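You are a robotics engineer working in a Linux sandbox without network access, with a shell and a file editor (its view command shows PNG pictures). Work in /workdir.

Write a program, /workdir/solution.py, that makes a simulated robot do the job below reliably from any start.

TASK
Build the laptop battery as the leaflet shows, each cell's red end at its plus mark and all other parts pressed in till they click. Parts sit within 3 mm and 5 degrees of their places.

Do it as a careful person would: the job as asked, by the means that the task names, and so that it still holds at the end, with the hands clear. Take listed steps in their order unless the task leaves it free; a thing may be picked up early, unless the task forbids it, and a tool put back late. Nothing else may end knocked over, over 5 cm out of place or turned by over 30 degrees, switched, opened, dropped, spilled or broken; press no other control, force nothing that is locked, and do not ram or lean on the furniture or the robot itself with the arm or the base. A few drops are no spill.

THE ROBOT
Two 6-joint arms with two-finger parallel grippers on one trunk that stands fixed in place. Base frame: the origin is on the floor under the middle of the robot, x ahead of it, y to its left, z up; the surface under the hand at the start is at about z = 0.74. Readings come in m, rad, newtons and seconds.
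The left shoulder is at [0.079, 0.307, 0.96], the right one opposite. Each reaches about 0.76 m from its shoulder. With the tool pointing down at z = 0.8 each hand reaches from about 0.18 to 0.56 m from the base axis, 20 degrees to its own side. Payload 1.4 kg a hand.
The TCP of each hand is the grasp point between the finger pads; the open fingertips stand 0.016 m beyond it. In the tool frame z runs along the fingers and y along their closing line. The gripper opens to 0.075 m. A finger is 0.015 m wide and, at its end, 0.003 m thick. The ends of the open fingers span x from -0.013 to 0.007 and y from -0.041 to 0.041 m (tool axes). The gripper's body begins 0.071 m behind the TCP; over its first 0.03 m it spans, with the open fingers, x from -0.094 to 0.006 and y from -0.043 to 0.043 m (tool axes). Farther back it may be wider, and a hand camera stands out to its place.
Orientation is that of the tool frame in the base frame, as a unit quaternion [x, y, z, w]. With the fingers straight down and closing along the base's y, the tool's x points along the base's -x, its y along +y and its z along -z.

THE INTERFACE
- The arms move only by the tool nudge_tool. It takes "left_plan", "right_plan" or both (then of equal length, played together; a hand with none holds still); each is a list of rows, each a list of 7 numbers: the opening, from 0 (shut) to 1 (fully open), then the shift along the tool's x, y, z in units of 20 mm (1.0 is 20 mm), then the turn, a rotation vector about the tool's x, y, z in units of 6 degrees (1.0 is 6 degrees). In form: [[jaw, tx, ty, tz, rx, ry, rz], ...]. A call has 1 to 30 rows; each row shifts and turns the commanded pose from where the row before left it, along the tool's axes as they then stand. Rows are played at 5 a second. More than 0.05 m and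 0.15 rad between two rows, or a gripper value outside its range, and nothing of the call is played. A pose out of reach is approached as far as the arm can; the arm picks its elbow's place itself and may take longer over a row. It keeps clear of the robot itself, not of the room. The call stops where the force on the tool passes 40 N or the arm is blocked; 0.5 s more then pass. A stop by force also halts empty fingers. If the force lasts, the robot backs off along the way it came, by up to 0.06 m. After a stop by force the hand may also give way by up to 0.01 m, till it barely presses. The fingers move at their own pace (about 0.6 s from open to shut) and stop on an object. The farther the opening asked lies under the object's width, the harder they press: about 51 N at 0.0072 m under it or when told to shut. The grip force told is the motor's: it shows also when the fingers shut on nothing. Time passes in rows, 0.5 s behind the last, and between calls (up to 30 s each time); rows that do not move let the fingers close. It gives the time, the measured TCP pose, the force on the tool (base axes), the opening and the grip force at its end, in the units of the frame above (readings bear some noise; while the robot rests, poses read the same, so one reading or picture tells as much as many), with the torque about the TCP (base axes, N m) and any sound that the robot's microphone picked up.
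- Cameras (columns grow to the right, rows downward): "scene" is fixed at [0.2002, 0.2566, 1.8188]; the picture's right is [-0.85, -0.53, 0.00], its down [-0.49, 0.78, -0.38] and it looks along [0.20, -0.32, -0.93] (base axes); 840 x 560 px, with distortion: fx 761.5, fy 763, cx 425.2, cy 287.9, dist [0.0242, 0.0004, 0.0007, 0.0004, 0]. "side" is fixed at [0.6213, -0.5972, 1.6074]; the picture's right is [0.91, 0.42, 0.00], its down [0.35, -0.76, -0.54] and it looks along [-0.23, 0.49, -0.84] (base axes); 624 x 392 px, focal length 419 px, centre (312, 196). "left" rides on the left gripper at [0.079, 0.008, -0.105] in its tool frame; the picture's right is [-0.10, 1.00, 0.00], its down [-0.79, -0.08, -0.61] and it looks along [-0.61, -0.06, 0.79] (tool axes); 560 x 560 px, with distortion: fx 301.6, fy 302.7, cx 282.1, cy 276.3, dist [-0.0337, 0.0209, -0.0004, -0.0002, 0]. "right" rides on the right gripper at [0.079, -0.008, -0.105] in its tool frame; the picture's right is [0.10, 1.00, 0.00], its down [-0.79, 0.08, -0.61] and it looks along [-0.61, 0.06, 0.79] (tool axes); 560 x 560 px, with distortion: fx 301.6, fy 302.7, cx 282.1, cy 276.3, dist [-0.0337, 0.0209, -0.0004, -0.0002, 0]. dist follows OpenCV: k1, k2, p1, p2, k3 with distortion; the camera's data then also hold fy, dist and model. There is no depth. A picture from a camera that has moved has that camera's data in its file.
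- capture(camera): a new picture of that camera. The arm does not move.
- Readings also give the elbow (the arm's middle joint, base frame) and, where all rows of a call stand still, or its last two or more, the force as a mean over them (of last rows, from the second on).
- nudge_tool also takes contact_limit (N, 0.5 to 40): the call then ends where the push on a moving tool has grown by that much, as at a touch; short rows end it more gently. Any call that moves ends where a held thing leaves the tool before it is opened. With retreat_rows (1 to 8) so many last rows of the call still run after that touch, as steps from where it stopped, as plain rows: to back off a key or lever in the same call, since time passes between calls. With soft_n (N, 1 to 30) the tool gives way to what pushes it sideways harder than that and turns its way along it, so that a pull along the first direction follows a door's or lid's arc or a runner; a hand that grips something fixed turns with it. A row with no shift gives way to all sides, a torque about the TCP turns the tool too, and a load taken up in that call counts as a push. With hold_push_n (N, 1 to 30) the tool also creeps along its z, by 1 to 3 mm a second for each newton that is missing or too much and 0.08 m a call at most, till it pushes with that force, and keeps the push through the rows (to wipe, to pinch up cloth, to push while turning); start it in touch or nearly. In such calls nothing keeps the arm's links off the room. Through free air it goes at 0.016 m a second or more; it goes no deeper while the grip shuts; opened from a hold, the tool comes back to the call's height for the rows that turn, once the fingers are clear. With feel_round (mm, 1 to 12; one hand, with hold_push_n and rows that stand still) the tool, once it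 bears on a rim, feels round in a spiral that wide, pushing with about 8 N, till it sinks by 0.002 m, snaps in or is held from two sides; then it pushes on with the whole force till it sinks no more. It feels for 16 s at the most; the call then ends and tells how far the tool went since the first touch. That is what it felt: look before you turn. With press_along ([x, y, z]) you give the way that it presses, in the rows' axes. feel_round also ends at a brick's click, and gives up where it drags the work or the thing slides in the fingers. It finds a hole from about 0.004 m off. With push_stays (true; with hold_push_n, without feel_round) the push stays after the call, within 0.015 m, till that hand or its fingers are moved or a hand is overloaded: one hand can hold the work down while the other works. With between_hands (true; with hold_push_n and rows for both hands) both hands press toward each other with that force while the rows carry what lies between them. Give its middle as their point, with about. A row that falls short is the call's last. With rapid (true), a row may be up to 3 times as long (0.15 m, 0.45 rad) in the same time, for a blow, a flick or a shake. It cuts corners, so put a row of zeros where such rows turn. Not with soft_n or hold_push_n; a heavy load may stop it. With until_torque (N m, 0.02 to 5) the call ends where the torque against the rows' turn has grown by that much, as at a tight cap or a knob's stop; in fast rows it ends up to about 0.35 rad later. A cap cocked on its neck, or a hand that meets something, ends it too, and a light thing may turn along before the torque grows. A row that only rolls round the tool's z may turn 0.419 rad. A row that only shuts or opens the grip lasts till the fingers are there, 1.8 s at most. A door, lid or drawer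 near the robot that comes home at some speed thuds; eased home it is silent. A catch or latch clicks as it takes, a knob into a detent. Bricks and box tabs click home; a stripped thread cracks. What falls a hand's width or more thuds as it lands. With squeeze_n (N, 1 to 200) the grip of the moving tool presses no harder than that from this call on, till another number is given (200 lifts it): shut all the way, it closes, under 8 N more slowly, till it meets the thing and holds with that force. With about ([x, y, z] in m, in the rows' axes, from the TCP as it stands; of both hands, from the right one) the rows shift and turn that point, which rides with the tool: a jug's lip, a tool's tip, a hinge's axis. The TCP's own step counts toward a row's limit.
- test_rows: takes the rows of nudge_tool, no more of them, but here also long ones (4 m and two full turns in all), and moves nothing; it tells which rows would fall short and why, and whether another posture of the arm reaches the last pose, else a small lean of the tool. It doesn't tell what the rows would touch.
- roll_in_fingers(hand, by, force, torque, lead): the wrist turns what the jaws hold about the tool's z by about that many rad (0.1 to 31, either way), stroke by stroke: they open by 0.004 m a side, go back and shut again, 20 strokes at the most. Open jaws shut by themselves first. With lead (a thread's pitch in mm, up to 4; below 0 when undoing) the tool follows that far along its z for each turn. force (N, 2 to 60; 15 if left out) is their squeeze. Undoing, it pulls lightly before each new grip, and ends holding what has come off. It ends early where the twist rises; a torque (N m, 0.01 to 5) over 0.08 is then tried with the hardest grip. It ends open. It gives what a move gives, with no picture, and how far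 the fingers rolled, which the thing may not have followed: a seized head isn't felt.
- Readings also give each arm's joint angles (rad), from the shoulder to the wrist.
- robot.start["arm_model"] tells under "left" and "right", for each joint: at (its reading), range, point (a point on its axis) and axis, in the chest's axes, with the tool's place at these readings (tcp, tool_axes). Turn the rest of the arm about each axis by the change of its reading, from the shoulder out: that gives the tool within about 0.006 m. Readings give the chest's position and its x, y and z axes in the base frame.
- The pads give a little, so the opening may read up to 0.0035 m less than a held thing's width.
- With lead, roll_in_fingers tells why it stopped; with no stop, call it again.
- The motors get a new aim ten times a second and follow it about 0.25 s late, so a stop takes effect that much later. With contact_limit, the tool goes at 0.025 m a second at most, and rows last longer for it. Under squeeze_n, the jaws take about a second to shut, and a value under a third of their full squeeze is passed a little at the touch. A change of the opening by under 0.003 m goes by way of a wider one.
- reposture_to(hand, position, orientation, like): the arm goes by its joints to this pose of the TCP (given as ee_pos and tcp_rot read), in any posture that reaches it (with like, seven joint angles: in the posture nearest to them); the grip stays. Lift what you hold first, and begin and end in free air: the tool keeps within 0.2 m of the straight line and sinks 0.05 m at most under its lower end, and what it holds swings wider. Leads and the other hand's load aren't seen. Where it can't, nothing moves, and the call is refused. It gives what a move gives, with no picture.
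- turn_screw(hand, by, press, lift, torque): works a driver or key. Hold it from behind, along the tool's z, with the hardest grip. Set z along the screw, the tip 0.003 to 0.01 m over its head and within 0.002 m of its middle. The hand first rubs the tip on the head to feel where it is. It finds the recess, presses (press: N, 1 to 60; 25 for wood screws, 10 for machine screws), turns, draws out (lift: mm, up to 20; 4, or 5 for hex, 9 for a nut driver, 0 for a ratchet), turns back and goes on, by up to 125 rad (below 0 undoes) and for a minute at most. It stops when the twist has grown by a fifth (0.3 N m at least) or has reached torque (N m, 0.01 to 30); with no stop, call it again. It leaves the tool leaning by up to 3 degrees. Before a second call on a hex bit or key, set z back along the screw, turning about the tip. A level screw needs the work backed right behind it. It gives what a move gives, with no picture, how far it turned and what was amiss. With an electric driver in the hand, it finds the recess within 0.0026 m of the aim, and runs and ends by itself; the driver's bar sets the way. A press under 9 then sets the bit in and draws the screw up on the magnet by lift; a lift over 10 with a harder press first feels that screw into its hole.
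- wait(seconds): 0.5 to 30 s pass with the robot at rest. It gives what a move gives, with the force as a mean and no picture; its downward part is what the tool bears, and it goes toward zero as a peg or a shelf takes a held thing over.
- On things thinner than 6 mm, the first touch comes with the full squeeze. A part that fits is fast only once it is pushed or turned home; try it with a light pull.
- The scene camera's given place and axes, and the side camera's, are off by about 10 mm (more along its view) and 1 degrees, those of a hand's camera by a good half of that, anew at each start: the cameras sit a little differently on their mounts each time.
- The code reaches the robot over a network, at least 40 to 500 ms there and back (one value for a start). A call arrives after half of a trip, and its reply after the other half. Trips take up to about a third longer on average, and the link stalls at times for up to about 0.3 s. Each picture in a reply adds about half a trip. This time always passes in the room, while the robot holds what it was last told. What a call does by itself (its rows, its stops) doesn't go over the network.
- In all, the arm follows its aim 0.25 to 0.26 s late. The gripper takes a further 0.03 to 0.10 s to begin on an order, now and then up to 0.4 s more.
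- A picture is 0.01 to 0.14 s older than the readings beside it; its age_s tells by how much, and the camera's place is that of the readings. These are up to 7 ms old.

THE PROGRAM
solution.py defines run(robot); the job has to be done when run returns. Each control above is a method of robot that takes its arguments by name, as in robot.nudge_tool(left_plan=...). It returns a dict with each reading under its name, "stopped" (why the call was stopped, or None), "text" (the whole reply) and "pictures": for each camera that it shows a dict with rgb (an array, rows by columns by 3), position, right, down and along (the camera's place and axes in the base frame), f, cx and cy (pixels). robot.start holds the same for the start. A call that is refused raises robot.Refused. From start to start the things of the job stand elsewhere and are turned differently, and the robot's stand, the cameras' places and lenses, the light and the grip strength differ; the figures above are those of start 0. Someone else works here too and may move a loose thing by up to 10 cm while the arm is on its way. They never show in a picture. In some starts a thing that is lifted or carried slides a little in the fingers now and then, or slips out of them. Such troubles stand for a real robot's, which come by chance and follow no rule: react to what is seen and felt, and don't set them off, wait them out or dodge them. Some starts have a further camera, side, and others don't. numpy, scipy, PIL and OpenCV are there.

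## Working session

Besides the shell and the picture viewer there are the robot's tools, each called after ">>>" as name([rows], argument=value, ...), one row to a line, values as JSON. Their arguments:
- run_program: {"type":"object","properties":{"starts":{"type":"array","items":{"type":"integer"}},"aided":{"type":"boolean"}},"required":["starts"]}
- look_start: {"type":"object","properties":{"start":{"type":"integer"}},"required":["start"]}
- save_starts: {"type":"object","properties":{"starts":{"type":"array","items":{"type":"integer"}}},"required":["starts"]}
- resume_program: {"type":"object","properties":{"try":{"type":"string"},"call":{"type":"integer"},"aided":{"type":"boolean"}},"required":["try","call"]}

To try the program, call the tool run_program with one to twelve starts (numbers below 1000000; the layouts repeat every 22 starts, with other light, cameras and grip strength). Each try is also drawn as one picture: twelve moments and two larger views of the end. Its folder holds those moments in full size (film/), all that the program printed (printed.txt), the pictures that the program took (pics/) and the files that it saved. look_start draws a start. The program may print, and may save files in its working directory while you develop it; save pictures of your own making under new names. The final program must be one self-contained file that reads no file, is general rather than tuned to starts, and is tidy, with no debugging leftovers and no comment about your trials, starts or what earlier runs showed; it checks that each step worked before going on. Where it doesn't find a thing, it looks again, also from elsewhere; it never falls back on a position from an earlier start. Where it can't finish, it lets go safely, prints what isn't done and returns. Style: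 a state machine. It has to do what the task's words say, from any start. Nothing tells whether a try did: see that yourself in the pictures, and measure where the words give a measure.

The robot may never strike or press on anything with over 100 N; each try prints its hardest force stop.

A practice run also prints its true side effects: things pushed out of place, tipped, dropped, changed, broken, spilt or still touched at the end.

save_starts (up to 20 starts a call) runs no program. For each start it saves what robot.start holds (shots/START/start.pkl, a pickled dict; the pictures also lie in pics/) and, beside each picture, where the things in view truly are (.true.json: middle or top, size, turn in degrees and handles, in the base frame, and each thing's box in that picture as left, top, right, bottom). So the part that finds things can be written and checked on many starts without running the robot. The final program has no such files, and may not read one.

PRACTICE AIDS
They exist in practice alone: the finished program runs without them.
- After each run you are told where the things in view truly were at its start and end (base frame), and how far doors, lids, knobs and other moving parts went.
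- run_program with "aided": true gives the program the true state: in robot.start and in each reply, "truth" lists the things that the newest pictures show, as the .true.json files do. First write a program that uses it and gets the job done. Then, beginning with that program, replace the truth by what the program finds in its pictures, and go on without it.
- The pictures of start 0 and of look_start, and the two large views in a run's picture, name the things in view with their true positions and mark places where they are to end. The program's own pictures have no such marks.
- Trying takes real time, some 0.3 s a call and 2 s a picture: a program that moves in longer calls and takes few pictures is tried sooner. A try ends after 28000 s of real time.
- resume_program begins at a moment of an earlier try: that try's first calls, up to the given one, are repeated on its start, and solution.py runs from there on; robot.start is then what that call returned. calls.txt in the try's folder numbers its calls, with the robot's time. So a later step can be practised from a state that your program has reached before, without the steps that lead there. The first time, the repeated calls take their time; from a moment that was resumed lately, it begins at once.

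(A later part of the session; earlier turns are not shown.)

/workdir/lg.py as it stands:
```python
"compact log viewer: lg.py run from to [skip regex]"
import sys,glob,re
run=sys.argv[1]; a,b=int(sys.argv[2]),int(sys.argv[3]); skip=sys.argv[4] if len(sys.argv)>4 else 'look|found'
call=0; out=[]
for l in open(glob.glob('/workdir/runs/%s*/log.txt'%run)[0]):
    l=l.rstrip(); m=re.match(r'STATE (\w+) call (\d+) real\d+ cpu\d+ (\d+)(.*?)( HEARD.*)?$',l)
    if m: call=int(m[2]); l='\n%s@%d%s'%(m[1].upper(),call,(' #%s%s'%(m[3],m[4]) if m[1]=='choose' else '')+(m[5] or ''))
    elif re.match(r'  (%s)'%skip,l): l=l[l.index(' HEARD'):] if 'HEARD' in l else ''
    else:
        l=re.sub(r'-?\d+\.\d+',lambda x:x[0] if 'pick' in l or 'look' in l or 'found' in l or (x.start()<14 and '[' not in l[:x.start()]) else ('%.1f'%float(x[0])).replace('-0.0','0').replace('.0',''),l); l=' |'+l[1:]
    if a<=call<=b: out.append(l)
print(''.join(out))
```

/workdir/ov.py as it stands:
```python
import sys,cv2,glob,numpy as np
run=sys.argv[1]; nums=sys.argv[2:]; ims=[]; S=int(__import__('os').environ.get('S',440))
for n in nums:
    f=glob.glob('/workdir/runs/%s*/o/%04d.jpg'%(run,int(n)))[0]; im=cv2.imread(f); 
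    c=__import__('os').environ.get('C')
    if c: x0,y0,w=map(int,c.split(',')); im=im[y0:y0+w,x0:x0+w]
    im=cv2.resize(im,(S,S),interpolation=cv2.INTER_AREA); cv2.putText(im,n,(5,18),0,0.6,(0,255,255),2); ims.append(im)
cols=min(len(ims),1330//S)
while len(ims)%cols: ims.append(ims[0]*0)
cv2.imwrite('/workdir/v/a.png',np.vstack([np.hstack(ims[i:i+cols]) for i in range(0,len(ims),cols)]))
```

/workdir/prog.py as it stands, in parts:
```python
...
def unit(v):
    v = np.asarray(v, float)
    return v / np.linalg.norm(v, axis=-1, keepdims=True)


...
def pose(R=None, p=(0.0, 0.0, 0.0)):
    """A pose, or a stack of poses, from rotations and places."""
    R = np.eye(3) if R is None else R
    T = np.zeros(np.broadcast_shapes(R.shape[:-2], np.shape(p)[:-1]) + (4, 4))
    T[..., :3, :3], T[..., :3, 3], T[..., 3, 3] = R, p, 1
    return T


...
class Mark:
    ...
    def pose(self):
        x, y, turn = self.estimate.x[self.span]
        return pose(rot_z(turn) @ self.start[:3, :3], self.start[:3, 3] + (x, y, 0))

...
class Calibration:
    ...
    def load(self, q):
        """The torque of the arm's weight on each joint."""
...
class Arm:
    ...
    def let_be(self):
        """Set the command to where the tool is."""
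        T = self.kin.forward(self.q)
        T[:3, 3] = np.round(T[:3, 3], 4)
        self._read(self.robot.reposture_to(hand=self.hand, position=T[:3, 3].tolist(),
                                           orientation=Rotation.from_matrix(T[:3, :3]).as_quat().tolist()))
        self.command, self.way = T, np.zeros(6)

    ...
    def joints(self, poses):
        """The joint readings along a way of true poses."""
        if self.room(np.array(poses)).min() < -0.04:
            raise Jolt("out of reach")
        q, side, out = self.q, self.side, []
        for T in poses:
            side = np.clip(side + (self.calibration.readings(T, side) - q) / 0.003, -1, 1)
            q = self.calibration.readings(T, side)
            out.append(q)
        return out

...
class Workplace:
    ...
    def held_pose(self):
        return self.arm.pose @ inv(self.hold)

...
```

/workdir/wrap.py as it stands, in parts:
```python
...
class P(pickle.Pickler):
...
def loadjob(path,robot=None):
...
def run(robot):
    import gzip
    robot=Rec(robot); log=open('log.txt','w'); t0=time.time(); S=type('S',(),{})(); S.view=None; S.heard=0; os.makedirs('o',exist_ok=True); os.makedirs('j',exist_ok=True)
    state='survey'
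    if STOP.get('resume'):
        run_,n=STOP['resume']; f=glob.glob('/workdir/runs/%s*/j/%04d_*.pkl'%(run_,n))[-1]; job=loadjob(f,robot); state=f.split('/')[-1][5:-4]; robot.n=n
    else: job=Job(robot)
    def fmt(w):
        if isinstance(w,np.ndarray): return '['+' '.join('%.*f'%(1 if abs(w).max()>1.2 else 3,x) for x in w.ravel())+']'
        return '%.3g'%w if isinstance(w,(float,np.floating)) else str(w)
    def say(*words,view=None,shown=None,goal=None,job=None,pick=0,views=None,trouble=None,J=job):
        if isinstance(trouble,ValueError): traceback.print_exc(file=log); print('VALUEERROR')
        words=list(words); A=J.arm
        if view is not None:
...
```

```bash
cd /workdir; export OMP_NUM_THREADS=1; cat > t29.py <<'E'
"t29.py runprefix: notable reply texts"
import sys,glob,pickle,re
for d in sorted(glob.glob('/workdir/runs/%s*/'%sys.argv[1])):
    f=open(d+'rec.pkl','rb'); n=-1; out=[]; last=None
    while True:
        try: name,kw,r=pickle.load(f)
        except Exception: break
        n+=1
        if last and name!='reposture_to': out.append(last)
        last=None
        for l in r.get('text','').split('\n'):
            if 'out of reach' in l: last='%d %s %s'%(n,l[0],re.sub(r'the arm would meet the ','',l[l.index('(row'):])[:60])
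    print(d.split('/')[-2],out[:14])
E
python t29.py 035; python t29.py 033
```

```text
035_start10 ["403 l (row 18: robot's body; short by 0.012 m and 0.035 rad)", "967 l (row 17: robot's body; short by 0.005 m and 0.017 rad)"]
035_start11 []
035_start12 []
035_start13 []
035_start14 ["236 l (row 3: robot's body; short by 0.004 m and 0.0 rad)", "244 l (row 2: robot's body; short by 0.004 m and 0.0 rad)", "252 l (row 2: robot's body; short by 0.004 m and 0.0 rad)", "260 l (row 2: robot's body; short by 0.004 m and 0.0 rad)", "268 l (row 2: robot's body; short by 0.004 m and 0.0 rad)", "276 l (row 2: robot's body; short by 0.005 m and 0.0 rad)", "284 l (row 2: robot's body; short by 0.005 m and 0.0 rad)", "292 l (row 2: robot's body; short by 0.005 m and 0.0 rad)", "300 l (row 2: robot's body; short by 0.005 m and 0.0 rad)", "308 l (row 2: robot's body; short by 0.006 m and 0.0 rad)", "316 l (row 2: robot's body; short by 0.005 m and 0.0 rad)", "324 l (row 2: robot's body; short by 0.005 m and 0.0 rad)", "332 l (row 2: robot's body; short by 0.004 m and 0.0 rad)", "340 l (row 2: robot's body; short by 0.005 m and 0.0 rad)"]
035_start7 []
035_start8 ["517 l (row 1: robot's body; short by 0.008 m and 0.017 rad)"]
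035_start9 ["201 r (row 3: robot's body; short by 0.004 m and 0.0 rad)", "207 r (row 3: robot's body; short by 0.008 m and 0.0 rad)", "213 r (row 3: robot's body; short by 0.007 m and 0.0 rad)", "219 r (row 3: robot's body; short by 0.006 m and 0.0 rad)", "225 r (row 3: robot's body; short by 0.007 m and 0.0 rad)", "231 r (row 2: robot's body; short by 0.003 m and 0.0 rad)", "237 r (row 3: robot's body; short by 0.005 m and 0.0 rad)", "243 r (row 3: robot's body; short by 0.007 m and 0.0 rad)", "249 r (row 3: robot's body; short by 0.006 m and 0.0 rad)", "255 r (row 3: robot's body; short by 0.007 m and 0.0 rad)", "261 r (row 3: robot's body; short by 0.005 m and 0.0 rad)", "267 r (row 3: robot's body; short by 0.007 m and 0.0 rad)", "273 r (row 3: robot's body; short by 0.006 m and 0.0 rad)", "279 r (row 3: robot's body; short by 0.007 m and 0.0 rad)"]
033_start0 []
033_start1 []
033_start2 []
033_start4 []
033_start5 []
033_start6 []
```

```bash
cd /workdir; export OMP_NUM_THREADS=1; python lg.py 035_start13 493 812 'look|found|share' | cut -c1-300
```

```text
TICK_OFF@493
CHOOSE@493 #8 cell | pick left 15 direct [0.404 0.218 0.750] yaw -63 tilt 12 toolyaw -63 open 30.0 w 18.0 along 0
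APPROACH@493 | locate 0.589 [2 -2.2 -1 0 3.9 1.4]
GRIP@497 | locate 0.525 [0.7 0.1 -0.1 0 4.8 -0.1] | gripped 0.0168 [0.7 -0.8 1.8 0 0.1 -0.2] | hold 0.589 [-1.9 0.1 0 0 0 0.3] [47, 52]
SET_DOWN@504 | hold 0.545 [0.1 -0.1 0 0 0 0] [40, 41] | lowered [1.8 -0.3 0.5 0 -0.3 0] F [-0.1 0.1 2.2] | opened
CHOOSE@513 #8 cell | pick right 8.07 direct [0.407 0.038 0.749] yaw -27 tilt 0 toolyaw -27 open 30.0 w 18.0 along 0
APPROACH@513 | locate 0.766 [1.4 0.6 -1.4 0 1.3 -0.5]
GRIP@517 | locate 0.731 [0.9 0 -1.6 0 0.9 0] | gripped 0.0168 [0.2 0.8 0.1 0.1 0.1 -0.2] | hold 0.37 [-0.8 -0.1 0 0 0 0.2] [71, 70]
CARRY@527 | hold 0.621 [0 0 0 0 0 0.3] [104, 105]
INSERT@531 | hold 0.553 [0 0.1 0 0 0 -0.1] [92, 92] | settled [0.7 -1.2 17.7 0 0.3 0.2] F [0.7 1.6 -0.2]
RELEASE@537 | opened HEARD pop
CHECK@540 | inspect 0.505 [-0.3 -0.2 -2.4 0 0.9 1.1]
TICK_OFF@541
CHOOSE@541 #9 cell
MEND@541 | again contact plate -106 | tap 6 [-1.5 -1 -1.3] | tap 11 [-2 -1 -2] | tapped | again contact plate -35.5 | tap 6 [-1.3 0.1 -1.2] HEARD snap | tapped
CHOOSE@559 #9 cell | pick left 10.8 direct [0.466 0.233 0.750] yaw -64 tilt 12 toolyaw -64 open 30.0 w 18.0 along -0
APPROACH@559 | locate 0.615 [1.3 -12.3 -0.8 -0.1 4.9 1.6]
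CHOOSE@563 #9 cell | pick left 11.1 direct [0.456 0.227 0.750] yaw -62 tilt 12 toolyaw -62 open 30.0 w 18.0 along 0
APPROACH@563 | locate 0.618 [1 -0.3 -1.1 0 4.6 -0.5]
GRIP@565 | locate 0.565 [0.7 0.1 -0.1 0 5.2 -0.3] | gripped 0.0168 [-0.3 0.3 0.8 -0.1 0.1 -0.1] | hold 0.544 [-1.7 -0.1 0 0 0 0.1] [51, 51]
SET_DOWN@572 | hold 0.622 [-0.4 0.1 0 0 0 0.2] [43, 43] | lowered [0.3 0 0.8 -0.1 0 0] F [0.2 -0.1 3.2] | opened
CHOOSE@581 #9 cell | pick right 6.6 direct [0.426 0.040 0.749] yaw -87 tilt 12 toolyaw -267 open 30.0 w 18.0 along 0
APPROACH@581 | locate 0.602 [1.9 1.4 -0.5 0 -2.1 -1.1]
GRIP@585 | locate 0.535 [-0.1 0 -0.3 0 -2 -0.1] | gripped 0.0166 [-2.3 -1.5 -0.7 0.3 -0.4 -0.2] | hold 0.562 [-1.4 0 0 0 0 -0.1] [143, 188]
CARRY@596 | hold 0.728 [-0.2 -0.2 0 0 0 0.2] [181, 182]
INSERT@600 | hold 0.704 [-0.1 -0.1 0 0 0 0.2] [159, 158] | settled [0 0.2 17.7 0 0 0] F [1.3 1.3 -0.2]
RELEASE@606 | opened
CHECK@609 | inspect 0.0503 [1.9 -1 0.1 0 -0.3 -2.1] | tap 4 [2.1 2.2 6.8] | tap 8 [1.5 2 5.8] | tapped HEARD pop | inspect 0.0266 [1.8 -0.7 -0.2 0 -0.3 -1.5]
TAKE_BACK@618
CHOOSE@618 #9 cell | pick left 12.1 direct [0.557 0.275 0.753] yaw -88 tilt 12 toolyaw -88 open 30.0 w 18.0 along -0
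APPROACH@618 | locate 0.583 [1.8 -2.5 -1.5 0 1.3 1]
GRIP@621 | locate 0.664 [1.9 0.3 -2.2 0 0.4 0] | gripped 0.0168 [-0.1 0.3 0.2 0 0 0] | hold 0.66 [-0.4 -0.1 0 0 0 0] [80, 91]
CARRY@628 | hold 0.699 [0.6 0.3 0 0 0 -0.1] [87, 85]
INSERT@632 | hold 0.87 [0.1 0 0 0 0 0.2] [98, 99] | settled [-0.8 2 18 -0.1 0.2 0.1] F [-0.1 -0.6 -1]
RELEASE@638 | opened
CHECK@641 HEARD thud | inspect 0.221 [-0.9 -1.2 -0.1 0 0.1 -1.1] | tap 4 [-0.5 0.6 -1] | tap 8 [-0.8 0.7 -1.6] | tapped | inspect 0.304 [-0.6 0.5 -0.1 0 0 -1.2]
TICK_OFF@653
CHOOSE@653 #10 cell | pick left 7.93 direct [0.444 0.331 0.749] yaw 168 tilt 0 toolyaw -12 open 30.0 w 18.0 along -0
APPROACH@653 | locate 0.689 [-0.3 0 -1.9 0 -1.8 -0.2]
GRIP@656 | locate 0.517 [-0.8 0.1 -1.1 0 -2 -0.4] | gripped 0.0168 [0.7 0.1 2.5 0.1 0 -0.1] | hold 0.633 [-0.8 -0.2 0 0 0 0.4] [215, 214]
CARRY@664 | hold 0.594 [-0.1 0 0 0 0 0.1] [187, 187]
INSERT@668 | hold 0.615 [0 -0.1 0 0 0 0] [186, 187] | settled [-0.1 -0.1 17.8 -0.1 0.1 0] F [1.1 -1.1 -1.6]
RELEASE@673 | opened
CHECK@676 | inspect 0.0579 [1.4 0.1 0.4 0 -0.8 -1.5] | tap 4 [1.5 -1 8] | tap 8 [-1.5 3 -2.4] | tapped | inspect 0.418 [-0.4 0.5 1.2 0 0.3 -0.3]
TICK_OFF@687
CHOOSE@687 #11 cell | pick left 10.2 direct [0.333 0.296 0.749] yaw 114 tilt 6 toolyaw -66 open 30.0 w 18.0 along 0
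APPROACH@687 | locate 0.743 [-1.3 -0.7 -2.5 0 -1.8 -0.1]
GRIP@690 | locate 0.571 [-0.8 -0.3 -1.7 0 -2.1 -0.1] | gripped 0.0168 [0.6 0.2 1.3 0.2 0.1 -0.1] | hold 0.586 [-1.1 0.1 0 0 0 0.1] [249, 250]
CARRY@697 | hold 0.54 [-0.1 0 0 0 0 0] [215, 217]
INSERT@701 | hold 0.596 [0 -0.1 0 0 0 0.1] [204, 205] | settled [0 -0.5 19.6 -0.2 0.1 0] F [1.1 -0.1 -1.2]
RELEASE@706 | opened
CHECK@709 | inspect 0.07 [0.7 0.4 0.2 0 -1.2 1.2] | tap 4 [6 0.2 -3.1] HEARD pop | tap 8 [5.9 3.2 -6.8] HEARD pop | tapped | inspect 0.327 [-1.9 0.5 0.4 0 -0.2 -0.5]
TICK_OFF@720
CHOOSE@720 #12 cell | pick left 26.2 direct [0.610 0.349 0.749] yaw -17 tilt 24 toolyaw -5 open 34.7 w 18.0 along -0
APPROACH@720 | locate 0.634 [1.7 0.2 -1.5 0 0.9 -0.3]
GRIP@723 | locate 0.505 [2.8 0.3 -1.9 0 0.3 0.1] | gripped 0.0166 [-2.6 1.1 1.2 -0.1 -0.4 0.1] | hold 0.587 [-0.8 0 0 0 0 -0.7] [56, 59]
CARRY@730 | hold 0.644 [0.2 0 0 0 0 -0.4] [25, 30]
INSERT@734 | hold 0.578 [-0.1 0 0 0 0 -0.2] [23, 32] | settled [0.1 0.3 18.1 0 0.2 0] F [0.5 0.5 1.2] HEARD snap
RELEASE@738 | opened
CHECK@741 | inspect 0.115 [-1 -1.6 0.8 0 -0.5 -3.1] | tap 4 [0.6 -0.1 -0.7] HEARD pop | tap 8 [0.3 0.4 -0.9] | tapped | inspect 0.408 [-0.7 -0.6 -0.9 0 1.1 0.1]
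TICK_OFF@751
CHOOSE@751 #13 cell | pick left 60.8 direct [0.498 -0.026 0.761] yaw -87 tilt 13 toolyaw -86 open 24.0 w 18.0 along -0
APPROACH@751 | locate 0.371 [-5.1 -0.3 -0.6 0 0.3 0.2]
GRIP@754 | locate 0.305 [-0.9 0.3 0.1 0 0 0] | gripped 0.0155 [-0.4 0.3 -0.5 -0.2 -0.2 0.1] | hold 0.632 [-1.8 0.3 0 0 0 0] [48, 46]
SET_DOWN@764 | JOLT Jolt('stopped in row 3 (left hand): the held thing left the tool; the commanded pose is now the measured one')
RECOVER@766
SEARCH@766
CHOOSE@806 #13 cell
MEND@806 | again contact plate 106 | tap 6 [-1.2 0.7 -0.3] | tap 11 [-1.6 0.8 -1.1] | tapped | again contact plate 35.5 | tap 6 [-1 0.4 -0.6] HEARD snap | tapped | again protection board 63.7 | tap 6 [-1.4 1.2 -0.4] | tap 11 [-1.9 1.6 -1.3] | tapped | again connector block -6 | tap 6 [-1.6 0.5 -0.8]
```

```bash
cd /workdir; export OMP_NUM_THREADS=1; ls runs/035_start13/o | tr '\n' ' ' | sed 's/.jpg//g' | cut -c450-900; C=150,150,500 S=440 python ov.py 035_start13 602 610 618 670 677 710
```

```text
 0600 0602 0610 0618 0621 0623 0628 0632 0634 0642 0653 0656 0658 0664 0668 0670 0677 0687 0690 0692 0697 0701 0703 0710 0720 0723 0725 0730 0734 0736 0742 0751 0754 0756 0764 
```

View /workdir/v/a.png

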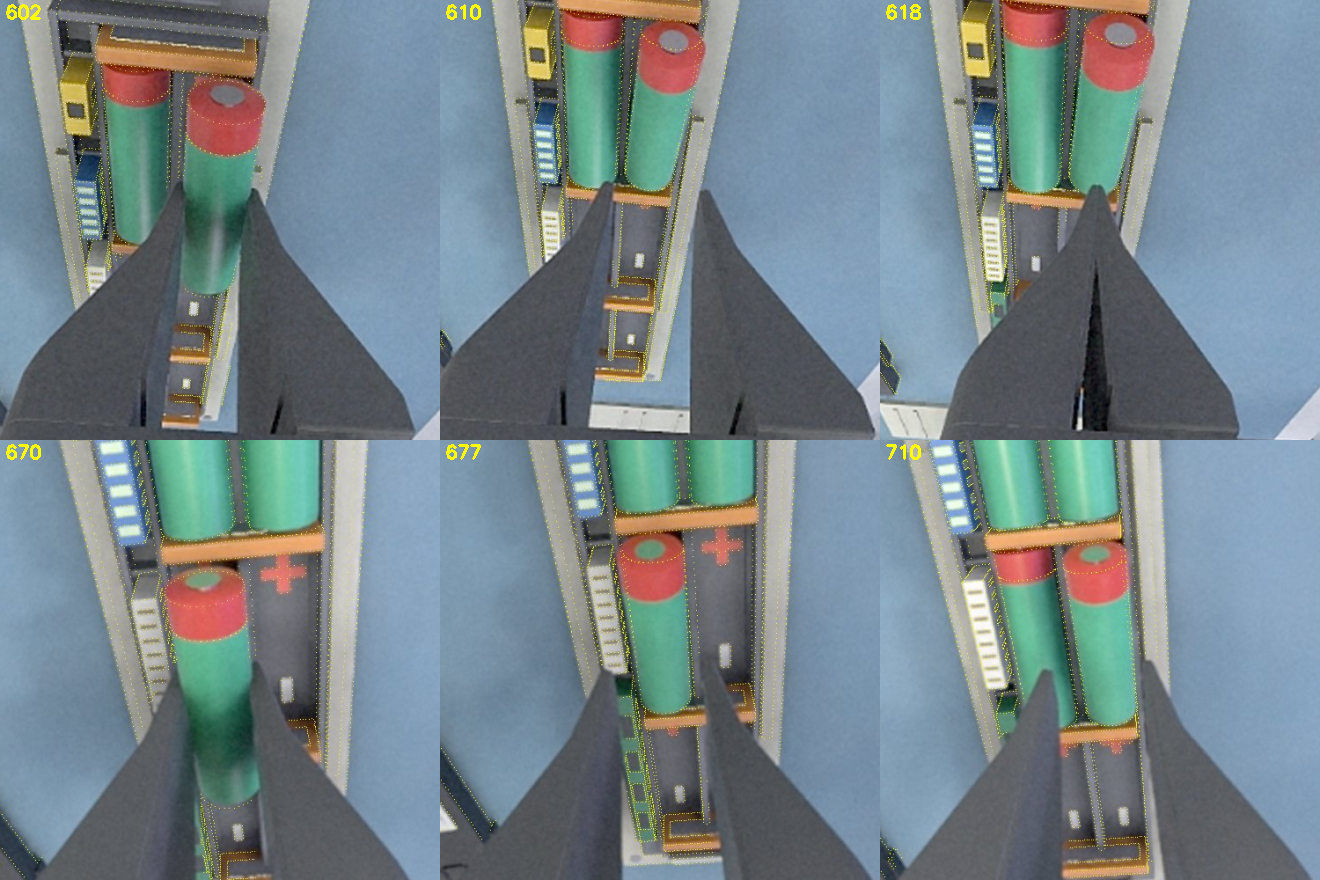

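```bash
cd /workdir; export OMP_NUM_THREADS=1; cat > t30.py <<'E'
"t30.py runs: held cell estimate vs truth (tool-signed along, height)"
exec(open('wrap.py').read())
for pre in sys.argv[1:]:
  for d in sorted(glob.glob('runs/%s*/'%pre)):
    f=open(d+'rec.pkl','rb'); R=[]
    while True:
        try: R.append(pickle.load(f)[2].get('truth'))
        except Exception: break
    out=[]
    for f in sorted(glob.glob(d+'j/*_insert.pkl')):
        n=int(f.split('/')[-1][:4]); job=loadjob(f)
        if job.seats[0].kind is not CELL or not R[n]: continue
        cells=[t for t in R[n] if 'cell' in t['name'] and t['centre'][2]>0.775]; pl=np.array([t['centre'] for t in R[n] if 'plate' in t['name']])
        if not cells or len(pl)<2: continue
        c=np.array(cells[0]['centre']); P=inv(job.tray.pose)@job.held_pose(); rel=c-pl
        ys=[(P[1,3]-min((-.1065,-.0355,.0355,.1065),key=lambda y:abs(P[1,3]-y-r[1])))-r[1] for r in rel]
        T=inv(job.tray.pose)@job.arm.pose; s=np.sign(T[1,0])
        out.append('%s%+d p%+3.0f al%+.1f z%+.1f t%d'%(job.arm.hand[0],s,np.degrees(np.arcsin(T[2,0])),-s*np.mean(ys)*1e3,(c[2]-0.758-(P[2,3]-0.009))*1e3,cells[0]['tilt']))
    print(d[5:-1],' | '.join(out))
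E
python t30.py 033 035
```

```text
033_start0 r-1 p -0 al+2.6 z+1.3 t0 | r-1 p -0 al+2.2 z+0.9 t13 | r-1 p-24 al+2.7 z+1.2 t0 | l+1 p-18 al-0.5 z+1.4 t4 | l+1 p-12 al-0.4 z+1.3 t12 | l+1 p -6 al+0.4 z+1.3 t13
033_start1 r-1 p +0 al+2.8 z+1.1 t7 | r-1 p +0 al+1.7 z+0.6 t11 | l+1 p -0 al-1.0 z+1.3 t8 | l+1 p +0 al-0.4 z+1.5 t4 | l+1 p -1 al-1.6 z+0.6 t1 | l+1 p-12 al-0.7 z+1.0 t33
033_start2 r-1 p -0 al+3.1 z+2.5 t2 | r-1 p -0 al+3.2 z+1.0 t40 | l+1 p -0 al-0.6 z+1.1 t56 | l+1 p +0 al-0.9 z+0.6 t1 | l+1 p -0 al-0.0 z+0.8 t52 | l+1 p +1 al-1.3 z+0.7 t123
033_start4 r+1 p -0 al-1.6 z+1.0 t9 | r-1 p +0 al+2.1 z+1.2 t12 | l+1 p-12 al-0.3 z+1.5 t10 | r-1 p +0 al+1.6 z+0.8 t10 | l-1 p+18 al+1.4 z+0.9 t1 | l-1 p+30 al+1.3 z-0.9 t1
033_start5 r-1 p +1 al+3.1 z+0.9 t4 | r-1 p -0 al+3.0 z+1.1 t11 | l+1 p-17 al-1.5 z+0.4 t15 | l+1 p-12 al+1.2 z+1.8 t23 | l+1 p -0 al-3.5 z+1.4 t7 | l+1 p-29 al+1.0 z+0.7 t13
033_start6 
035_start10 l+1 p +0 al+0.1 z+2.0 t4 | l+1 p +0 al+1.0 z+3.4 t13 | r-1 p +0 al+1.9 z+1.6 t1 | l+1 p +0 al-0.9 z+1.2 t11 | l+1 p +0 al+0.3 z+1.3 t102 | l-1 p+29 al+1.5 z+0.6 t7
035_start11 
035_start12 l+1 p -6 al-2.2 z+0.8 t11 | l+1 p +1 al-1.7 z+1.3 t2 | l+1 p +0 al-0.3 z+1.0 t2 | l+1 p -0 al-0.5 z+1.9 t2 | l+1 p +0 al-0.3 z+0.6 t0 | l+1 p-24 al+0.1 z+0.4 t144
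035_start13 r+1 p -0 al-2.0 z+1.2 t12 | r-1 p-12 al+3.0 z+1.7 t54 | l+1 p-12 al-1.2 z+1.6 t8 | l-1 p -0 al+1.8 z+1.8 t1 | l-1 p +6 al+1.4 z+1.1 t3 | l+1 p-24 al-0.9 z+1.0 t16
035_start14 
035_start7 
035_start8 r-1 p +0 al+2.2 z+0.9 t165 | r-1 p +0 al+2.7 z+0.9 t34 | r-1 p-29 al+1.8 z+1.1 t7 | l+1 p-31 al-0.7 z+0.7 t35 | r-1 p-12 al+1.4 z+0.7 t11 | r-1 p -6 al+1.0 z+1.8 t35
035_start9 
```

```bash
cd /workdir; export OMP_NUM_THREADS=1; cat > t31.py <<'E'
"t31.py runs: true along offset of cells at release, and outcome"
import sys,glob,pickle,re,numpy as np
for pre in sys.argv[1:]:
  for d in sorted(glob.glob('runs/%s*/'%pre)):
    f=open(d+'rec.pkl','rb'); R=[]; H=[]
    while True:
        try: r=pickle.load(f)[2]; R.append(r.get('truth')); H.append(r.get('heard') or '')
        except Exception: break
    out=[]; prev=''
    for l in open(d+'log.txt'):
        if 'settled' in l: prev=l
        m=re.match(r'STATE release call (\d+) .* cell',l)
        if not m: continue
        n=int(m[1]); T=R[n]
        if not T: continue
        cells=[(i,t) for i,t in enumerate(T) if 'cell' in t['name'] and t['centre'][2]>0.77]; pl=np.array([t['centre'] for t in T if 'plate' in t['name']])
        if not cells or len(pl)<2: continue
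        i,t=cells[0]; c=np.array(t['centre']); off=np.mean([(c[1]-p[1])%0.071-0.0355 for p in pl])*1e3
        after=min((u for u in R[n+4] if 'cell' in u['name']),key=lambda u:np.hypot(*(np.array(u['centre'])-c)[:2]))
        out.append('%+.1f z%.0f>%.0f%s%s'%(off,c[2]*1e3-758,after['centre'][2]*1e3-758,' HANG' if after['centre'][2]>0.761 else '',' pop'*''.join(H[n-2:n+5]).count('pop')))
    if out: print(d[5:-1],' | '.join(out))
E
python t31.py 033 035
```

```text
033_start0 -3.0 z20>0 pop | -3.0 z18>0 pop pop | -3.0 z19>0 pop | -1.0 z19>0 | +0.0 z20>0 | -2.0 z19>0 pop pop
033_start1 -1.0 z18>0 | -0.0 z19>0 | -1.0 z19>0 | -2.0 z19>0 pop | +0.0 z18>0 | +0.0 z19>0
033_start2 -2.0 z20>0 | -1.5 z19>0 | -0.5 z18>0 | +0.5 z19>0 | -0.5 z18>0 | -0.5 z19>0
033_start4 -1.5 z21>0 | -3.0 z19>0 pop | -0.5 z19>0 | -4.0 z18>0 | -1.0 z20>0 | -1.7 z18>0 pop
033_start5 -2.0 z21>0 | -3.0 z19>0 | -2.0 z18>0 pop pop | -0.0 z20>0 | -4.0 z22>9 HANG | +1.5 z19>0
035_start10 -0.5 z19>0 | +2.0 z22>0 | -3.5 z19>9 HANG | +0.5 z19>0 | -0.5 z20>0 | -2.0 z19>0
035_start12 -2.5 z18>0 | -0.5 z17>0 | -0.5 z19>0 | -0.5 z20>0 | -0.5 z20>0 | +0.5 z19>0
035_start13 -3.5 z18>0 pop | -3.5 z18>9 HANG | +0.2 z19>0 | -1.8 z18>9 HANG | -1.8 z20>9 HANG | -1.8 z18>9 HANG
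035_start8 -2.0 z19>9 HANG | -3.0 z20>0 | -3.0 z18>0 | -2.0 z27>0 pop pop | -3.0 z20>0 pop | -3.0 z18>9 HANG
```

```bash
cd /workdir; export OMP_NUM_THREADS=1; cat > t32.py <<'E'
"t32.py runs: held part estimate vs truth in tool axes (true - believed)"
exec(open('wrap.py').read())
import collections
out=collections.defaultdict(list)
for pre in sys.argv[1:]:
  for d in sorted(glob.glob('runs/%s*/'%pre)):
    f=open(d+'rec.pkl','rb'); R=[]
    while True:
        try: R.append(pickle.load(f)[2].get('truth'))
        except Exception: break
    for f in sorted(glob.glob(d+'j/*_insert.pkl')):
        n=int(f.split('/')[-1][:4]); job=loadjob(f); kind=job.seats[0].kind
        if not R[n] or not job.fitted or kind in(LID,PAD): continue
        held=[t for t in R[n] if kind.name.split()[-1] in t['name'] and t['centre'][2]>0.772]
        refs=[]
        P=inv(job.tray.pose)@job.held_pose()
        if not held: continue
        c=np.array(held[0]['centre'])
        for s in job.fitted:
            if s.kind is CELL: continue
            for t in R[n]:
                e=c-t['centre']-(P[:3,3]-s.pose[:3,3])
                if s.kind.name.split()[-1] in t['name'] and np.linalg.norm(e)<0.008: refs.append(e)
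        if not refs: continue
        e=np.mean(refs,0)*1e3; T=inv(job.tray.pose)@job.arm.pose; x=unit(T[:2,0]); y=unit(T[:2,1])
        out[kind.name].append([e[:2]@x,e[:2]@y*SIDES[job.arm.hand],e[2],e[0],e[1],np.degrees(np.arcsin(T[2,0]))])
for k,v in out.items():
    v=np.array(v); print('%-17s n%3d'%(k,len(v)),'toolx, tooly*side, z, trayx, trayy, pitch mean',v.mean(0).round(2),'sd',v.std(0).round(2))
v=np.array(out['cell']); s=np.sign(v[:,0]*v[:,4]+1e-9)
A=np.c_[np.ones(len(v)),s,s*v[:,5]/30,s*(v[:,2]-1)]; c=np.linalg.lstsq(A,v[:,4],rcond=None)[0]; print(c,(v[:,4]-A@c).std())
E
python t32.py 033 035
```

```text
contact plate     n 39 toolx, tooly*side, z, trayx, trayy, pitch mean [-0.45 -0.23  0.52  0.45  0.78 -5.64] sd [0.54 0.86 0.65 0.54 0.43 8.84]
protection board  n  9 toolx, tooly*side, z, trayx, trayy, pitch mean [ 0.41  0.08  1.13 -0.22  0.14  1.41] sd [0.58 0.6  0.79 0.56 0.7  9.13]
connector block   n 10 toolx, tooly*side, z, trayx, trayy, pitch mean [ 0.43 -0.11  1.42  0.11 -0.3   1.75] sd [0.46 0.45 0.49 0.45 0.55 5.26]
charge gauge      n  9 toolx, tooly*side, z, trayx, trayy, pitch mean [ 0.36 -0.14  1.19  0.21 -0.43 -7.17] sd [ 0.56  0.59  0.58  0.57  0.51 12.14]
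heat sensor       n  9 toolx, tooly*side, z, trayx, trayy, pitch mean [ 0.08  0.28  0.61  0.3  -0.73 -4.13] sd [1.08 0.53 0.77 0.51 0.8  7.59]
cell              n 54 toolx, tooly*side, z, trayx, trayy, pitch mean [ 0.52 -0.11  1.02 -0.13 -1.23 -3.93] sd [ 1.55  0.42  0.6   0.42  1.08 11.72]
locking tab       n  7 toolx, tooly*side, z, trayx, trayy, pitch mean [-0.24 -0.29  0.77 -0.12 -0.47 -3.34] sd [1.03 0.56 0.42 0.61 0.94 5.47]
[-1.414   0.6607 -0.4577  0.3954] 0.7525696764080478
```

```bash
cd /workdir && ls && wc -l src/*.py && cat opts.txt
```

```text
__pycache__
a.txt
b.txt
build.py
cal0.pkl
cams0.pkl
cols.pkl
dev.py
ed.py
ev.py
exp1.py
exp2.py
geo.py
lg.py
opts.txt
ov.py
parts0.pkl
parts1.pkl
peek.py
pics
pics.py
plot.py
poses0.pkl
prog.py
runs
sh.py
shots
sol_wrap.py
solution.py
src
start0
t1.py
t10.py
t11.py
t12.py
t13.py
t14.py
t16.py
t17.py
t18.py
t19.py
t2.py
t20.py
t21.py
t22.py
t23.py
t24.py
t25.py
t26.py
t27.py
t28.py
t29.py
t3.py
t30.py
t31.py
t32.py
t4.py
t5.py
t6.py
t7.py
t8.py
t9.py
tr.py
traypar.pkl
trays.pkl
v
wrap.py
x1.py
x2.py
   195 src/a_base.py
    60 src/b_cam.py
   204 src/c_track.py
    82 src/d_grip.py
   103 src/e_parts.py
   232 src/f_see.py
    76 src/f_table.py
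   150 src/g_cal.py
   250 src/h_arm.py
   187 src/k_plan.py
   625 src/m_job.py
  2164 total
dict(truth=1,views=1,time=4200)
```

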